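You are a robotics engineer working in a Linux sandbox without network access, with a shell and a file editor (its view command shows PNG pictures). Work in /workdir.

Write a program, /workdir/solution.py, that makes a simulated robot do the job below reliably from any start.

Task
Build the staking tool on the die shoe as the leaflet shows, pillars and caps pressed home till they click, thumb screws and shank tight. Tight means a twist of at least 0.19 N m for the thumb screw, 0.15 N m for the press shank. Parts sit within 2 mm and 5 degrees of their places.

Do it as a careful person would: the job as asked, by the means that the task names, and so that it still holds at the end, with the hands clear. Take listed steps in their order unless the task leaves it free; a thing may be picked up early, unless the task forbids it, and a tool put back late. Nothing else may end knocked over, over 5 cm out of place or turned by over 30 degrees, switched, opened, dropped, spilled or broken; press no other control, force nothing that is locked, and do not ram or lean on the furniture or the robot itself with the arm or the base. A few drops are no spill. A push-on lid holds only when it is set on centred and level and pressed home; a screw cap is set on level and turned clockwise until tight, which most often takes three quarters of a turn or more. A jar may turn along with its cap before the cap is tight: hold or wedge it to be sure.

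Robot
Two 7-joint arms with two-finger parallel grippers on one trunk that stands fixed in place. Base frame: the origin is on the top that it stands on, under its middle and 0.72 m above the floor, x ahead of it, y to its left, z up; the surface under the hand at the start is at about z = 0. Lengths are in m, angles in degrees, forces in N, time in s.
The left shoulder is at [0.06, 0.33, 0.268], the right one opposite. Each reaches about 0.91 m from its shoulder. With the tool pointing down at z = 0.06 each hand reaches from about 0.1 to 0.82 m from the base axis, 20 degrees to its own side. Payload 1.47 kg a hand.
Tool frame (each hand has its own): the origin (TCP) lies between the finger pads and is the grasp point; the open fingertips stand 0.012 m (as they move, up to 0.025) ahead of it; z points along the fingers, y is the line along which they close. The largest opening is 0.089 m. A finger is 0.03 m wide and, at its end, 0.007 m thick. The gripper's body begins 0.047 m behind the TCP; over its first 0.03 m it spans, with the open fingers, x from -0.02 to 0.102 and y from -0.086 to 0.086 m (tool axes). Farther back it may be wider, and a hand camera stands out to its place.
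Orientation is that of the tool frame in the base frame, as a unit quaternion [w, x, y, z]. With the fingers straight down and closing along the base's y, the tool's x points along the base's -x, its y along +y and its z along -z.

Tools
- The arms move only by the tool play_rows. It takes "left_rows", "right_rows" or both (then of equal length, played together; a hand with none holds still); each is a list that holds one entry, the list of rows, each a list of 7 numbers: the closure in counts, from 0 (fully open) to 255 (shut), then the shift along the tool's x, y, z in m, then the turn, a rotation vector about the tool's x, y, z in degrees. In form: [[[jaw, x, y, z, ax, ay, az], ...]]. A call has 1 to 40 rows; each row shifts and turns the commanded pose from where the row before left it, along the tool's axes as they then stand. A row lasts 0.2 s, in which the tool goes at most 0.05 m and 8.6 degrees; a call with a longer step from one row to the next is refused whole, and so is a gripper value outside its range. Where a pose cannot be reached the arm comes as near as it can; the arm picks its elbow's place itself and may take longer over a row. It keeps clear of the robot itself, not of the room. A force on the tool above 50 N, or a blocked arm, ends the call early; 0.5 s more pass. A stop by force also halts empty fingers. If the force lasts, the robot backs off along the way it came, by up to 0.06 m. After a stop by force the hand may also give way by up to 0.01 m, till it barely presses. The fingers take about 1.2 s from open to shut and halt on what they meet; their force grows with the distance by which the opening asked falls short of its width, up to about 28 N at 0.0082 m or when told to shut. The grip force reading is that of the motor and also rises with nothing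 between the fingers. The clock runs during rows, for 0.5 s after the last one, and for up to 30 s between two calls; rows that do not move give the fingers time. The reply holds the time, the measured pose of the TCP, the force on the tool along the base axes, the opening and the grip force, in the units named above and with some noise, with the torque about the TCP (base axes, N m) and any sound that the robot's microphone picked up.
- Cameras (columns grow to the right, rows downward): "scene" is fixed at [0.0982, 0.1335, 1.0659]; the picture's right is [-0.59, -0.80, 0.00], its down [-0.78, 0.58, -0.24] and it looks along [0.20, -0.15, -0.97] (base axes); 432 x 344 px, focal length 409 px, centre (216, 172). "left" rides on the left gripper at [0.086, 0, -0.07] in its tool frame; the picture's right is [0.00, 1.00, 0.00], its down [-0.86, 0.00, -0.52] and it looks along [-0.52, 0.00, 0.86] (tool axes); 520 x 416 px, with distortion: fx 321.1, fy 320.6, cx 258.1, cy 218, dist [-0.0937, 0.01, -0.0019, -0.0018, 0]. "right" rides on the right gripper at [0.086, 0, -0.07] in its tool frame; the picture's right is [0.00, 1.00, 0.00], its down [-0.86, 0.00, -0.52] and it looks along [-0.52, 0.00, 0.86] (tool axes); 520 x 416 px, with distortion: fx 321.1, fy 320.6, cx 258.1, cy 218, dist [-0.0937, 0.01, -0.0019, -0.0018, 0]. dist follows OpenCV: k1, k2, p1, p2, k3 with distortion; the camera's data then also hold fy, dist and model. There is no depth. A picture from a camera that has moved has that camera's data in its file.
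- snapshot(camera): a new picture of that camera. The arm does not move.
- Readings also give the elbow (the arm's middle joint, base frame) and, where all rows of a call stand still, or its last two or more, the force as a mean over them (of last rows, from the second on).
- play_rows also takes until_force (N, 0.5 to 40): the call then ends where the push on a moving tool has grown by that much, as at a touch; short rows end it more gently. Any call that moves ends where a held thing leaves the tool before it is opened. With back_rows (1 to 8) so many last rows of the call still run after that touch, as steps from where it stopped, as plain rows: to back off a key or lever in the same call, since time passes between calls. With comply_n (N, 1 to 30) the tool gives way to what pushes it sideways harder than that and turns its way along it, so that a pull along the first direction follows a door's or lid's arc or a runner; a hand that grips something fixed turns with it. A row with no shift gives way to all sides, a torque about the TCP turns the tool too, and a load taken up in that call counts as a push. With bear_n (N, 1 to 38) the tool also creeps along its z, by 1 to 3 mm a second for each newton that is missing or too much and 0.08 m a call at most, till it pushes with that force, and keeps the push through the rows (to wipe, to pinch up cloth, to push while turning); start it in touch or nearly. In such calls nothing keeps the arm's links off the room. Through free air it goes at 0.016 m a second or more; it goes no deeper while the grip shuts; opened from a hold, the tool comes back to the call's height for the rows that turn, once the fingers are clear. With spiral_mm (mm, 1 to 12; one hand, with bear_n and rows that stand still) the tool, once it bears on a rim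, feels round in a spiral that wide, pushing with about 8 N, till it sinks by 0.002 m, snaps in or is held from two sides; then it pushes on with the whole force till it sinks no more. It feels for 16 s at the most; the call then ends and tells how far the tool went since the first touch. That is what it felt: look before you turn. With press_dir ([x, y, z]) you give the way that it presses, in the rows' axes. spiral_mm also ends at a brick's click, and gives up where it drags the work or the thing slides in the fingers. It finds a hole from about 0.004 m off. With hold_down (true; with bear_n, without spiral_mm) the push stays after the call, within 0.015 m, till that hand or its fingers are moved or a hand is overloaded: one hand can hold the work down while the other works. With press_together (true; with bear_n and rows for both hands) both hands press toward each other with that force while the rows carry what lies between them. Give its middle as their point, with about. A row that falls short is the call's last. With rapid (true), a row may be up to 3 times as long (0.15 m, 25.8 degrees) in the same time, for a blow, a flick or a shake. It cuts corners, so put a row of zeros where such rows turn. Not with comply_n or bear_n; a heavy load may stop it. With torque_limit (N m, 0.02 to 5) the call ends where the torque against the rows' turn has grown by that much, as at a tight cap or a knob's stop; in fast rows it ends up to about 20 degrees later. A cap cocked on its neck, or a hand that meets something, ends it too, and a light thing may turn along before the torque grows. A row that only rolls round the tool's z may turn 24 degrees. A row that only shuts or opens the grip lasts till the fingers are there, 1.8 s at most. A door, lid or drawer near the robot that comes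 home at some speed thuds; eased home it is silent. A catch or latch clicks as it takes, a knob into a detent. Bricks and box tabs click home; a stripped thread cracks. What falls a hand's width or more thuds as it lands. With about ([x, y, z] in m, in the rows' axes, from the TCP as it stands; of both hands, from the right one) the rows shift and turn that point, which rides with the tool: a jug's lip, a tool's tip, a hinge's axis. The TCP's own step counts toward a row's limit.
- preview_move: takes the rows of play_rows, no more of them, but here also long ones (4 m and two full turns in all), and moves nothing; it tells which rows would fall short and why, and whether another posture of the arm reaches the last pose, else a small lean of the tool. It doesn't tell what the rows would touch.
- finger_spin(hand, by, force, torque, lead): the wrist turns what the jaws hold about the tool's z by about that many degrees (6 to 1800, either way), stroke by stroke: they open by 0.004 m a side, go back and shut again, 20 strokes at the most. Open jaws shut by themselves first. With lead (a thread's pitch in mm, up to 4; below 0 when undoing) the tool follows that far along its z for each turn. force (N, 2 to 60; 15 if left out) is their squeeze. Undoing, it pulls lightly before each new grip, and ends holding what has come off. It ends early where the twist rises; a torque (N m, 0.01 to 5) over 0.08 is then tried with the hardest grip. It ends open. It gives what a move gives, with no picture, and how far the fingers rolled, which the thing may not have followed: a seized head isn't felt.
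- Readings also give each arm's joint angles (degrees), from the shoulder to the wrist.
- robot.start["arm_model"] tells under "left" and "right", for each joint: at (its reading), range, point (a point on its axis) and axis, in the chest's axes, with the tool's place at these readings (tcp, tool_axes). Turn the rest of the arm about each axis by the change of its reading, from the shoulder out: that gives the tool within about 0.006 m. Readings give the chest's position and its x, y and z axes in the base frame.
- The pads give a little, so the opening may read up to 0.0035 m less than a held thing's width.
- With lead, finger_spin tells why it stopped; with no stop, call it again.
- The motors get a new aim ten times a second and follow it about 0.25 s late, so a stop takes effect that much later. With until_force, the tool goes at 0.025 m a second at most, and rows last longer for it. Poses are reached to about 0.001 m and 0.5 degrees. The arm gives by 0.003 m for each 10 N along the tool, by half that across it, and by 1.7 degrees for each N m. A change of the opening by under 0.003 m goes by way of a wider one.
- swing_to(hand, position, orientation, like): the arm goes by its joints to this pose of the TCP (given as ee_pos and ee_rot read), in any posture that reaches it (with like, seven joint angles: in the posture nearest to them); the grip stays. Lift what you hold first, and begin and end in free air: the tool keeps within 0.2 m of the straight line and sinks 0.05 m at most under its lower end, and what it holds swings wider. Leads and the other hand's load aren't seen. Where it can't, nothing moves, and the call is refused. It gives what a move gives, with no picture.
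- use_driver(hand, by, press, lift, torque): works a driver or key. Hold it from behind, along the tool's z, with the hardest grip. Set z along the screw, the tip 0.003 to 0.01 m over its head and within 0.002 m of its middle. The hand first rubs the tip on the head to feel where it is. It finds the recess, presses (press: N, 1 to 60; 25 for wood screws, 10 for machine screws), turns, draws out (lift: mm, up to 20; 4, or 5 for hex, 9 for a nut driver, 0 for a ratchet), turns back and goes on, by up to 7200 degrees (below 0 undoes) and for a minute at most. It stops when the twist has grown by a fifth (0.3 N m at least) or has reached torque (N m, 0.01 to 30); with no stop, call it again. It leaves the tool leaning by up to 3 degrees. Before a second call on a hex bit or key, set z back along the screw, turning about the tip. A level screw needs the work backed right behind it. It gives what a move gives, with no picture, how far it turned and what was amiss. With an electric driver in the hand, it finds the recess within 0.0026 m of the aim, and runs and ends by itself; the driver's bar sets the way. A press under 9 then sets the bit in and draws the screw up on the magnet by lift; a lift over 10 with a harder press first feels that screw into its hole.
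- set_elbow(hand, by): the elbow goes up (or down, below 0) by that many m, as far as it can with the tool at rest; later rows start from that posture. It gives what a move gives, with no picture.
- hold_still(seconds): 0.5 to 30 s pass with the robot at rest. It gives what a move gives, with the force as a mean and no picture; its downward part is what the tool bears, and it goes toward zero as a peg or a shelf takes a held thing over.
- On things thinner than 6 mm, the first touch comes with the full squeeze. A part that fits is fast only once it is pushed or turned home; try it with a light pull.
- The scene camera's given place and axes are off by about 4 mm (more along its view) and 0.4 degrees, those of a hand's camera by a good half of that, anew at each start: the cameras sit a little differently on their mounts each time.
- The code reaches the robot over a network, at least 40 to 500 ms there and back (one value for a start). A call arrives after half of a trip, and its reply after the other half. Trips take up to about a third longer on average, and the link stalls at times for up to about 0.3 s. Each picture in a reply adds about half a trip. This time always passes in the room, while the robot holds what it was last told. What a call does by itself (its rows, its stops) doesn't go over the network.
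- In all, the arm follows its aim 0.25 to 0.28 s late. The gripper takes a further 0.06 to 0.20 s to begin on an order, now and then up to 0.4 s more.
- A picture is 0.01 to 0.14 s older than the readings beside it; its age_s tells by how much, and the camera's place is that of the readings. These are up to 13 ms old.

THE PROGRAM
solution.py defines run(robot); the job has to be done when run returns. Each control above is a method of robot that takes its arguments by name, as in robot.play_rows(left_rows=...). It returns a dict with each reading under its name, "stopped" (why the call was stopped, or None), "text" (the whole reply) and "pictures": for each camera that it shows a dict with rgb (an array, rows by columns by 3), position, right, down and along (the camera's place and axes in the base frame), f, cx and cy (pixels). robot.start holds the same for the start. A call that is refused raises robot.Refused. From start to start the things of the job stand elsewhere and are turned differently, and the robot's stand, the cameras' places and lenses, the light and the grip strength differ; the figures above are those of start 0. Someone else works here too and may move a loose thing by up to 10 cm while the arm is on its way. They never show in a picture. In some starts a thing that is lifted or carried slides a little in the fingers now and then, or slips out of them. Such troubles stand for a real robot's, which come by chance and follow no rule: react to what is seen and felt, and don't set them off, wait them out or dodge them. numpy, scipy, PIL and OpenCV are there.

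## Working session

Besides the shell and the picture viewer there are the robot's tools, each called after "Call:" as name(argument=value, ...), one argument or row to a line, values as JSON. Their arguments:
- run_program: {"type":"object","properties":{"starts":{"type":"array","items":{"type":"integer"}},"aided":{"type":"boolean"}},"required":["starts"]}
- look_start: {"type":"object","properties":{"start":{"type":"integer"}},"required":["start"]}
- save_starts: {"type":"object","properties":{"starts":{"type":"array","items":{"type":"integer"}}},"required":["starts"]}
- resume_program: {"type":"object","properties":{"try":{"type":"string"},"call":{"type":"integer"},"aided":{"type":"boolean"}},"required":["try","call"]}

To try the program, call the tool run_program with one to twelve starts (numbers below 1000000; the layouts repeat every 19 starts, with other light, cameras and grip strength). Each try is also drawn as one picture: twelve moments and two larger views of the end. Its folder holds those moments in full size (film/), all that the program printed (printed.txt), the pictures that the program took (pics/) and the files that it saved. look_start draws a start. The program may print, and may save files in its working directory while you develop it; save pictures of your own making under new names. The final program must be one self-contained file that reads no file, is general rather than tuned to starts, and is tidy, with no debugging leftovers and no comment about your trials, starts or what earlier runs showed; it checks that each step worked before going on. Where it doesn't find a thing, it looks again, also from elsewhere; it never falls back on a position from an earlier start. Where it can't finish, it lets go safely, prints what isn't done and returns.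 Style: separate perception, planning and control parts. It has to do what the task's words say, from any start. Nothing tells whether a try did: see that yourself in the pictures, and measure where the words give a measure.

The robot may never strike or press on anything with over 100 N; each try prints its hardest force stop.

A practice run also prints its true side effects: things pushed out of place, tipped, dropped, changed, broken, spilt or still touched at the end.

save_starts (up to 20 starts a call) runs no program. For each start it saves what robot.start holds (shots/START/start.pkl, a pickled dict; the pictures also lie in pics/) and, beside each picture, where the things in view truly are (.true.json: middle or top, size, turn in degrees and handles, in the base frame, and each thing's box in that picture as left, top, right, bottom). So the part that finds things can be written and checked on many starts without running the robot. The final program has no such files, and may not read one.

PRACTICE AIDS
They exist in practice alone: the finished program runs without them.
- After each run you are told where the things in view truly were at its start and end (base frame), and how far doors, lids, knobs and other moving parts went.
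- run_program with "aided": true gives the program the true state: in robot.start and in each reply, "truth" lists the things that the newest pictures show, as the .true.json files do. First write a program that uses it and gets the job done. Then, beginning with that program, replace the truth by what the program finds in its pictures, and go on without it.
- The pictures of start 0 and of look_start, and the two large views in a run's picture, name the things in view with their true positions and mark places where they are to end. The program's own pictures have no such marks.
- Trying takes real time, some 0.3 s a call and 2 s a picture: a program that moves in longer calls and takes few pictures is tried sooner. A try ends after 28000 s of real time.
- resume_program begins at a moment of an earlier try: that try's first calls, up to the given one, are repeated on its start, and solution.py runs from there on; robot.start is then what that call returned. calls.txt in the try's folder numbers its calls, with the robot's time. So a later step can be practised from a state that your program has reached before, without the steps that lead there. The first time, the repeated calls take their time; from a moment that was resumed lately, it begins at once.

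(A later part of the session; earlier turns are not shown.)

View /workdir/tmp/m.png

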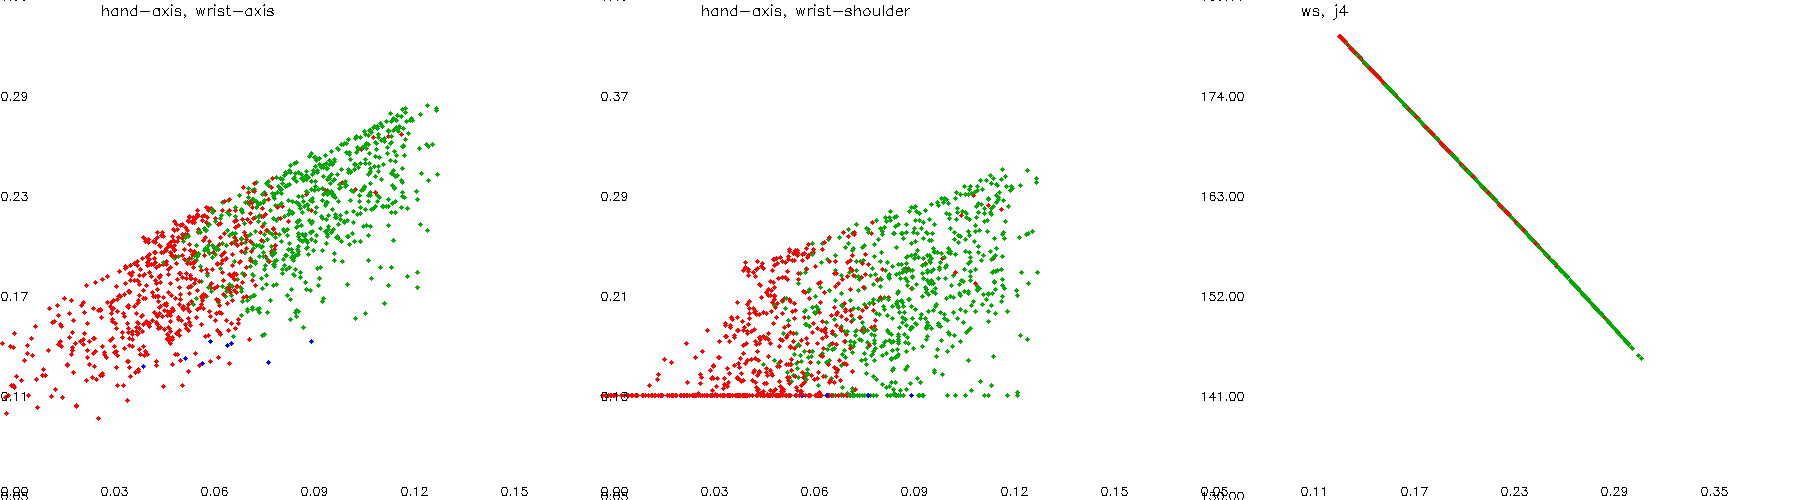

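```bash
cd /workdir; ls -la dev dev/src tmp runs
```

```text
dev:
total 84
drwxr-xr-x 3 agent agent  4096 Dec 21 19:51 .
drwxr-xr-x 8 agent agent  4096 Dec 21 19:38 ..
-rw-r--r-- 1 agent agent  1888 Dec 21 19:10 base0.py
-rw-r--r-- 1 agent agent   266 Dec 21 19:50 build.py
-rw-r--r-- 1 agent agent  2221 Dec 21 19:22 exp0.py
-rw-r--r-- 1 agent agent  1204 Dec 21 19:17 kin0.py
-rw-r--r-- 1 agent agent 39238 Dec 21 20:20 lib.py
-rw-r--r-- 1 agent agent  1123 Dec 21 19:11 mosaic.py
-rw-r--r-- 1 agent agent  2345 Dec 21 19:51 off.py
-rw-r--r-- 1 agent agent   455 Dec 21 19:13 rec.py
drwxr-xr-x 2 agent agent  4096 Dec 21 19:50 src
-rw-r--r-- 1 agent agent  3043 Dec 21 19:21 tools.py

dev/src:
total 52
drwxr-xr-x 2 agent agent  4096 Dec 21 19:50 .
drwxr-xr-x 3 agent agent  4096 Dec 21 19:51 ..
-rw-r--r-- 1 agent agent  3005 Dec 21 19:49 00_head.py
-rw-r--r-- 1 agent agent 11828 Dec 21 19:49 10_shapes.py
-rw-r--r-- 1 agent agent  3778 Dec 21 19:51 15_body.py
-rw-r--r-- 1 agent agent 20628 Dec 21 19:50 20_vision.py

runs:
total 100
drwxr-xr-x 25 agent agent 4096 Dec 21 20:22 .
drwxr-xr-x  8 agent agent 4096 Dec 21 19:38 ..
drwxr-xr-x  3 agent agent 4096 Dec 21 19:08 002_start1
drwxr-xr-x  4 agent agent 4096 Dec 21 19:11 003_start0
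drwxr-xr-x  4 agent agent 4096 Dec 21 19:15 004_start0
drwxr-xr-x  4 agent agent 4096 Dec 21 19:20 005_start0
drwxr-xr-x  4 agent agent 4096 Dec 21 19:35 006_start0
drwxr-xr-x  4 agent agent 4096 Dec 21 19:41 007_start1
drwxr-xr-x  4 agent agent 4096 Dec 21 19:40 007_start16
drwxr-xr-x  4 agent agent 4096 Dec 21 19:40 007_start2
drwxr-xr-x  4 agent agent 4096 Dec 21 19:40 007_start3
drwxr-xr-x  4 agent agent 4096 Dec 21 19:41 007_start5
drwxr-xr-x  4 agent agent 4096 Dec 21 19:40 007_start6
drwxr-xr-x  4 agent agent 4096 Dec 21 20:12 008_start0
drwxr-xr-x  4 agent agent 4096 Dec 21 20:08 008_start16
drwxr-xr-x  4 agent agent 4096 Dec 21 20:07 008_start2
drwxr-xr-x  4 agent agent 4096 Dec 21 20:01 008_start5
drwxr-xr-x  4 agent agent 4096 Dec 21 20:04 008_start6
drwxr-xr-x  4 agent agent 4096 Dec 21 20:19 009_start2
drwxr-xr-x  4 agent agent 4096 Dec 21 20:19 009_start3
drwxr-xr-x  4 agent agent 4096 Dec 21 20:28 010_start1
drwxr-xr-x  4 agent agent 4096 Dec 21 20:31 010_start2
drwxr-xr-x  4 agent agent 4096 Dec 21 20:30 010_start3
drwxr-xr-x  4 agent agent 4096 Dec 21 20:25 010_start4
drwxr-xr-x  4 agent agent 4096 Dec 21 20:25 010_start5

tmp:
total 16072
drwxr-xr-x 2 agent agent    4096 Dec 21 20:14 .
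drwxr-xr-x 8 agent agent    4096 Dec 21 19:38 ..
-rw-r--r-- 1 agent agent    5410 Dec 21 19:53 D.py
-rw-r--r-- 1 agent agent    2122 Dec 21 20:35 a.py
-rw-r--r-- 1 agent agent   24342 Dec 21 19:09 all.txt
-rw-r--r-- 1 agent agent    2739 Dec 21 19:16 ba.py
-rw-r--r-- 1 agent agent    1550 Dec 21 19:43 col.py
-rw-r--r-- 1 agent agent     452 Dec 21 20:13 f.py
-rw-r--r-- 1 agent agent     629 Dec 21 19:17 k.py
-rw-r--r-- 1 agent agent   45649 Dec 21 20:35 m.png
-rw-r--r-- 1 agent agent 1327666 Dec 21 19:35 m2.png
-rw-r--r-- 1 agent agent 5235776 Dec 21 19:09 m_left.png
-rw-r--r-- 1 agent agent 5433406 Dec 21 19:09 m_right.png
-rw-r--r-- 1 agent agent 4306401 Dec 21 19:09 m_scene.png
-rw-r--r-- 1 agent agent    4196 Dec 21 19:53 mech.py
-rw-r--r-- 1 agent agent     978 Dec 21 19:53 mk.py
-rw-r--r-- 1 agent agent     896 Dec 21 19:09 mos.py
-rw-r--r-- 1 agent agent    2407 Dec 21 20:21 reach.py
-rw-r--r-- 1 agent agent     678 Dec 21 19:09 summ.py
-rw-r--r-- 1 agent agent    1607 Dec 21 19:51 t1.py
-rw-r--r-- 1 agent agent    3891 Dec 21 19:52 things1.pkl
```

```bash
cd /workdir; cat dev/src/00_head.py dev/src/10_shapes.py
```

```text
"""Builds the staking tool on the die shoe.

Perception fits models of the parts to the pictures of the two hand cameras. Planning picks
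grasps, views and paths that keep the arms clear. Control carries them out under force guards.
The job runs through the leaflet's steps and checks each before the next.

Poses are 4x4 matrices in the base frame. Lengths are in metres and angles in degrees, but the
catalogue of shapes is written in millimetres.
"""
import itertools
from collections import namedtuple
from dataclasses import dataclass

import cv2
import numpy as np
from scipy.spatial import ConvexHull, cKDTree
from scipy.spatial.transform import Rotation

cv2.setNumThreads(1)

# ==================================================================================================
# Geometry
# ==================================================================================================

MM = 0.001
X, Y, Z = np.eye(3)


def unit(vectors):
    return vectors / np.maximum(np.linalg.norm(vectors, axis=-1, keepdims=True), 1e-12)


def pose(rotation=np.eye(3), position=np.zeros(3)):
    """The pose, or stack of poses, with this rotation and position."""
    rotation, position = np.asarray(rotation), np.asarray(position)
    result = np.zeros(np.broadcast_shapes(rotation.shape[:-2], position.shape[:-1]) + (4, 4))
    result[..., :3, :3], result[..., :3, 3], result[..., 3, 3] = rotation, position, 1
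    return result


def turn(axis, degrees):
    return pose(Rotation.from_rotvec(np.multiply.outer(degrees, axis), degrees=True).as_matrix())


def shift(vector):
    return pose(position=vector)


def inverse(frame):
    return pose(frame[:3, :3].T, -frame[:3, :3].T @ frame[:3, 3])


def transform(frames, points):
    return points @ np.swapaxes(frames[..., :3, :3], -1, -2) + frames[..., None, :3, 3]


def origin(frames):
    return frames[..., :3, 3]


def nudge(frames, twists):
    """Shifts frames by twists[:3] and turns them about their origins by twists[3:] (radians)."""
    turns = Rotation.from_rotvec(twists[..., 3:].reshape(-1, 3)).as_matrix()
    turns = turns.reshape(twists.shape[:-1] + (3, 3))
    return pose(turns @ frames[..., :3, :3], origin(frames) + twists[..., :3])


def twist_between(start, end):
    """The twist that nudges one frame onto another."""
    rotation = Rotation.from_matrix(end[:3, :3] @ start[:3, :3].T)
    return np.r_[origin(end) - origin(start), rotation.as_rotvec()]


def angle_between(a, b):
    return np.degrees(np.arccos(np.clip(unit(a) @ unit(b), -1, 1)))


def midpoints(length, spacing):
    """Evenly spread fractions of a length, about this far apart."""
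    count = max(1, round(length / spacing))
    return (np.arange(count) + 0.5) / count


def box_corners(xs, ys, zs):
    return np.array(list(itertools.product(xs, ys, zs)), float)


def ring(radius, height, count=14):
    angles = np.linspace(0, 2 * np.pi, count, endpoint=False)
    return np.c_[radius * np.cos(angles), radius * np.sin(angles), np.full(count, height)]


# ==================================================================================================
# Perception: the shapes of the things
# ==================================================================================================

TABLE, BLACK, STEEL, GOLD, YELLOW, RED, BLUE, WOOD, MOTLEY = range(9)

Skin = namedtuple("Skin", "points normals areas colours")
Edges = namedtuple("Edges", "points spans")


class Solid:
    """A convex body of one colour."""

    def __init__(self, corners, colour=MOTLEY):
        self.corners, self.colour = corners, colour
        self.planes = np.unique(ConvexHull(corners).equations.round(6), axis=0)


class Shape:
    """A rigid shape about its middle, with z up as it stands in the finished tool.

    skin and edges are the samples by which pictures are judged, solids serve to draw it, cloud to
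    keep clear of it, and rests are the ways in which it can lie on a flat surface.
    """

    def __init__(self, name, solids, skin, edges, cloud, rests, colour):
        self.name, self.solids, self.cloud, self.rests, self.colour = name, solids, cloud, rests, colour
        self.skin = Skin(*(np.array(column) for column in zip(*skin)))
        self.edges = Edges(*(np.array(column) for column in zip(*edges)))
        self.corners = np.vstack([solid.corners for solid in solids])
        self.size = np.ptp(self.corners, axis=0)
        self.radius = np.linalg.norm(self.corners, axis=1).max()
        self.mean_area = ConvexHull(self.corners).area / 4

    def depth_below(self, frames):
        """How far the shape's lowest point lies under its middle."""
        return -(frames[..., 2, :3] @ self.corners.T).min(axis=-1)


class Turned(Shape):
    """A body of revolution, from its profile: (radius, height, colour of the next stretch).

    Its samples are laid out for an eye on the +x side; it is spun so as to face each camera.
    """

    SIGHT_STEP = 5

    def __init__(self, name, profile, colour, rests):
        outline = np.array([corner[:2] for corner in profile], float) * MM
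        outline[:, 1] -= outline[:, 1].max() / 2
        self.outline = outline
        spacing = np.sqrt(outline[:, 0].max() * np.ptp(outline[:, 1])) / 4.5
        solids, skin, edges, cloud = [], [], [], []
        for (r0, z0), (r1, z1), (_, _, tint) in zip(outline, outline[1:], profile):
            length = np.hypot(r1 - r0, z1 - z0)
            outward, upward = (z1 - z0) / length, (r0 - r1) / length
            step = spacing if abs(outward) > 0.5 else min(spacing, max(r0, r1) / 2.5)
            for part in midpoints(length, step):
                r, z = r0 + part * (r1 - r0), z0 + part * (z1 - z0)
                spokes = ring(1, 0, max(8, round(2 * np.pi * r / step)))
                area = 2 * np.pi * r * length / len(midpoints(length, step)) / len(spokes)
                skin += [(r * spoke + z * Z, outward * spoke + upward * Z, area, tint)
                         for spoke in spokes if outward * spoke[0] > -0.1 or abs(upward) > 0.3]
            for part in np.linspace(0, 1, 2 + int(length / (4 * MM))):
                r = r0 + part * (r1 - r0)
                cloud.append(ring(r, z0 + part * (z1 - z0), 4 + int(r / MM)))
            if z1 > z0:
                solids.append(Solid(np.vstack([ring(r0, z0), ring(r1, z1)]), tint))
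            if z1 - z0 > 3 * MM:
                parts = midpoints(length, spacing * 0.8)
                edges += [((0, side * (r0 + part * (r1 - r0)), z0 + part * (z1 - z0)),
                           np.array([0, side * (r1 - r0), z1 - z0]) / len(parts))
                          for part in parts for side in (-1, 1)]
        for r, z in np.unique(outline[outline[:, 0] > 0], axis=0):
            spokes = ring(1, 0, 16)
            edges += [(r * spoke + z * Z, np.cross(Z, spoke) * r * np.pi / 8) for spoke in spokes]
        super().__init__(name, solids, skin, edges, np.vstack(cloud),
                         [turn(Y, tilt) for tilt in rests], colour)
        self.skin_sights = self._sights(self.skin.points)
        self.edge_sights = self._sights(self.edges.points)
        hidden = self.edge_sights.sum(axis=1) == 0
        self.edge_sights[hidden] = False

    def _sights(self, points):
        """For each point and each bearing in the xz plane: does the body leave the view free?"""
        cell, middle = 0.1 * MM, 1000
        body = np.zeros((2 * middle, middle), np.uint8)
        cv2.fillPoly(body, [np.round(self.outline / cell + [0, middle]).astype(np.int32)], 1)
        body = cv2.erode(body, np.ones((7, 7), np.uint8))
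        bearings = np.radians(np.arange(-180, 181, self.SIGHT_STEP))
        ways = np.c_[np.cos(bearings), 0 * bearings, np.sin(bearings)]
        free = np.ones((len(points), len(ways)), bool)
        for distance in np.geomspace(1 * MM, 50 * MM, 24):
            probes = (points[:, None] + distance * ways) / cell
            free &= body[(probes[..., 2] + middle).astype(int),
                         np.hypot(probes[..., 0], probes[..., 1]).astype(int)] == 0
        return free

    def face(self, frames, eye):
        """The frames to use for this eye, and which skin and edge samples it can see in them."""
        local = np.einsum("nji,nj->ni", frames[:, :3, :3], eye - origin(frames))
        aside = np.hypot(local[:, 0], local[:, 1])

        def seen(points, sights):
            bearing = np.degrees(np.arctan2(local[:, 2:] - points[:, 2], aside[:, None] - points[:, 0]))
            return sights[np.arange(len(points)), ((bearing + 180) / self.SIGHT_STEP + 0.5).astype(int)]

        spun = frames @ turn(Z, np.degrees(np.arctan2(local[:, 1], local[:, 0])))
        return spun, seen(self.skin.points, self.skin_sights), seen(self.edges.points, self.edge_sights)


class Block(Shape):
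    """A cuboid with round marks, (x, y, diameter, colour), on its top and bottom faces."""

    def __init__(self, name, size, colour, rests, top=(), bottom=()):
        half = np.array(size) * MM / 2
        spacing = np.sqrt(half[0] * half[1]) / 4
        solids = [Solid(box_corners(*np.outer(half, [-1, 1])), colour)]
        skin, edges, cloud, borders = [], [], [], []
        for a, side in itertools.product(range(3), (-1, 1)):
            b, c = (a + 1) % 3, (a + 2) % 3
            normal, across, along = side * np.eye(3)[a], np.eye(3)[b], np.eye(3)[c]
            marks = {1: top, -1: bottom}[side] if a == 2 else ()
            points = self._grid(half, normal, b, c, spacing)
            skin += [(point, normal, 4 * half[b] * half[c] / len(points), colour) for point in points
                     if all(np.hypot(*(point[:2] / MM - mark[:2])) > mark[2] / 2 + 1 for mark in marks)]
            cloud.append(self._grid(half, normal, b, c, max(4 * MM, spacing / 5), rim=True))
            parts = midpoints(2 * half[c], spacing * 0.7)
            for flank, part in itertools.product((-across, across), parts):
                edges.append(((normal + flank + (2 * part - 1) * along) * half, 2 * half * along / len(parts)))
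                borders.append((normal, flank))
            for number, (x, y, diameter, tint) in enumerate(marks):
                centre, r = np.array([x * MM, y * MM, side * half[2]]), diameter * MM / 2
                proud = side * (number + 1) * 0.02 * MM
                solids.append(Solid(centre + np.vstack([ring(r, 0), ring(r, proud)]), tint))
                for spoke in ring(1, 0, 12):
                    edges.append((centre + r * spoke, np.cross(Z, spoke) * r * np.pi / 6))
                    borders.append((normal, normal))
        super().__init__(name, solids, skin, edges, np.vstack(cloud), rests, colour)
        self.borders = np.array(borders)

    @staticmethod
    def _grid(half, normal, b, c, spacing, rim=False):
        steps = [np.linspace(0, 1, 2 + int(2 * half[k] / spacing)) if rim else midpoints(2 * half[k], spacing)
                 for k in (b, c)]
        points = np.tile(normal, (len(steps[0]) * len(steps[1]), 1))
        points[:, [b, c]] = 2 * np.array(list(itertools.product(*steps))) - 1
        return points * half

    def face(self, frames, eye):
        local = np.einsum("nji,nj->ni", frames[:, :3, :3], eye - origin(frames))
        rays = local[:, None] - self.edges.points
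        facing = np.einsum("nek,ejk->nej", rays, self.borders).max(axis=2) > 0
        return frames, np.ones((len(frames), len(self.skin.points)), bool), facing


def holes(diameter, colour, *spots):
    return [(x, y, diameter, colour) for x, y in spots]


def pair(offset):
    return (-offset, 0), (offset, 0)


FLAT = [np.eye(4)]
ANY_FACE = [np.eye(4), turn(X, 180), turn(X, 90)]

DOWEL = Turned("dowel pin", [(0, 0, STEEL), (3, 0, STEEL), (4, 1.5, STEEL), (4, 28.5, STEEL),
                             (3, 30, STEEL), (0, 30, STEEL)], STEEL, (0, 90))
POST = Turned("stop post", [(0, 0, STEEL), (6, 0, STEEL), (6, 41, YELLOW), (7.5, 41, YELLOW),
                            (7.5, 58, YELLOW), (0, 58, YELLOW)], YELLOW, (0, 88, 180))
PILLAR = Turned("guide pillar", [(0, 0, STEEL), (6.5, 0, STEEL), (8, 2.5, STEEL), (8, 89.5, STEEL),
                                 (6.5, 92, STEEL), (0, 92, STEEL)], STEEL, (0, 90))
SPRING = Turned("die spring", [(8.5, 0, BLUE), (12.7, 0, BLUE), (12.7, 48, BLUE), (8.5, 48, BLUE),
                               (8.5, 0, BLUE)], BLUE, (0, 90))
PUNCH = Turned("staking punch", [(0, 0, STEEL), (1.5, 0, STEEL), (3, 5, STEEL), (3, 35, BLACK),
                                 (5, 35, BLACK), (5, 44, BLACK), (0, 44, BLACK)], STEEL, (0, 86, 180))
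SCREW = Turned("thumb screw", [(0, 0, STEEL), (3, 0, STEEL), (3, 21, GOLD), (6, 21, GOLD), (6, 29, GOLD),
                               (12, 29, GOLD), (12, 39, GOLD), (0, 39, GOLD)], GOLD, (0, 72, 90, 180))
SHANK = Turned("press shank", [(0, 0, STEEL), (5, 0, STEEL), (5, 7, STEEL), (12.5, 7, STEEL),
                               (12.5, 11, STEEL), (10, 11, STEEL), (10, 38, STEEL), (12, 38, STEEL),
                               (12, 55, STEEL), (0, 55, STEEL)], STEEL, (0, 90, 180))
CAP = Turned("pillar cap", [(0, 11, BLACK), (8, 11, BLACK), (8, 0, BLACK), (12, 0, BLACK),
                            (12, 15, BLACK), (0, 15, BLACK)], BLACK, (0, 90, 180))

ANVIL_HOLES = holes(8.4, BLACK, *pair(23))
ANVIL = Block("anvil block", (68, 40, 16), BLACK, ANY_FACE,
              top=ANVIL_HOLES + holes(7.6, STEEL, *pair(7)), bottom=ANVIL_HOLES)
PLATE_HOLES = holes(24, GOLD, *pair(72)) + holes(16.6, MOTLEY, *pair(72)) + holes(6.4, MOTLEY, *pair(33), *pair(7))
PLATE = Block("punch plate", (176, 44, 12), STEEL, ANY_FACE, top=PLATE_HOLES, bottom=PLATE_HOLES)
BACKING_HOLES = holes(7, MOTLEY, *pair(33))
BACKING = Block("backing plate", (96, 44, 16), RED, ANY_FACE,
                top=BACKING_HOLES + holes(10.5, MOTLEY, (0, 0)),
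                bottom=BACKING_HOLES + holes(12, MOTLEY, *pair(9)))

SHOE = Block("die shoe", (190, 90, 20), STEEL, FLAT,
             top=holes(12, MOTLEY, *pair(23)) + holes(16, MOTLEY, *pair(47)) + holes(20, MOTLEY, *pair(72))
             + holes(11, MOTLEY, *itertools.product((-85, 85), (-35, 35))))
RACK = Block("rack", (225, 160, 20), WOOD, FLAT,
             top=holes(16.6, MOTLEY, (-85, 55), (-35, 55)) + holes(12.6, MOTLEY, (20, 55), (70, 55))
             + holes(8.6, MOTLEY, (-85, 0), (-42, 0)) + holes(10.6, MOTLEY, (85, 0))
             + holes(6.6, MOTLEY, (0, 0), (42, 0), (20, -55), (80, -55))
             + holes(7, MOTLEY, *itertools.product((-105, 105), (-73, 73))))
LEAFLET = Block("leaflet", (420, 328, 3), MOTLEY, [turn(X, 54)])


@dataclass(eq=False)
class Thing:
    """A shape at a pose."""
    shape: Shape
    frame: np.ndarray

    @property
    def position(self):
        return origin(self.frame)

    @property
    def axis(self):
        return self.frame[:3, 2]

    def cloud(self):
        return transform(self.frame, self.shape.cloud)
```

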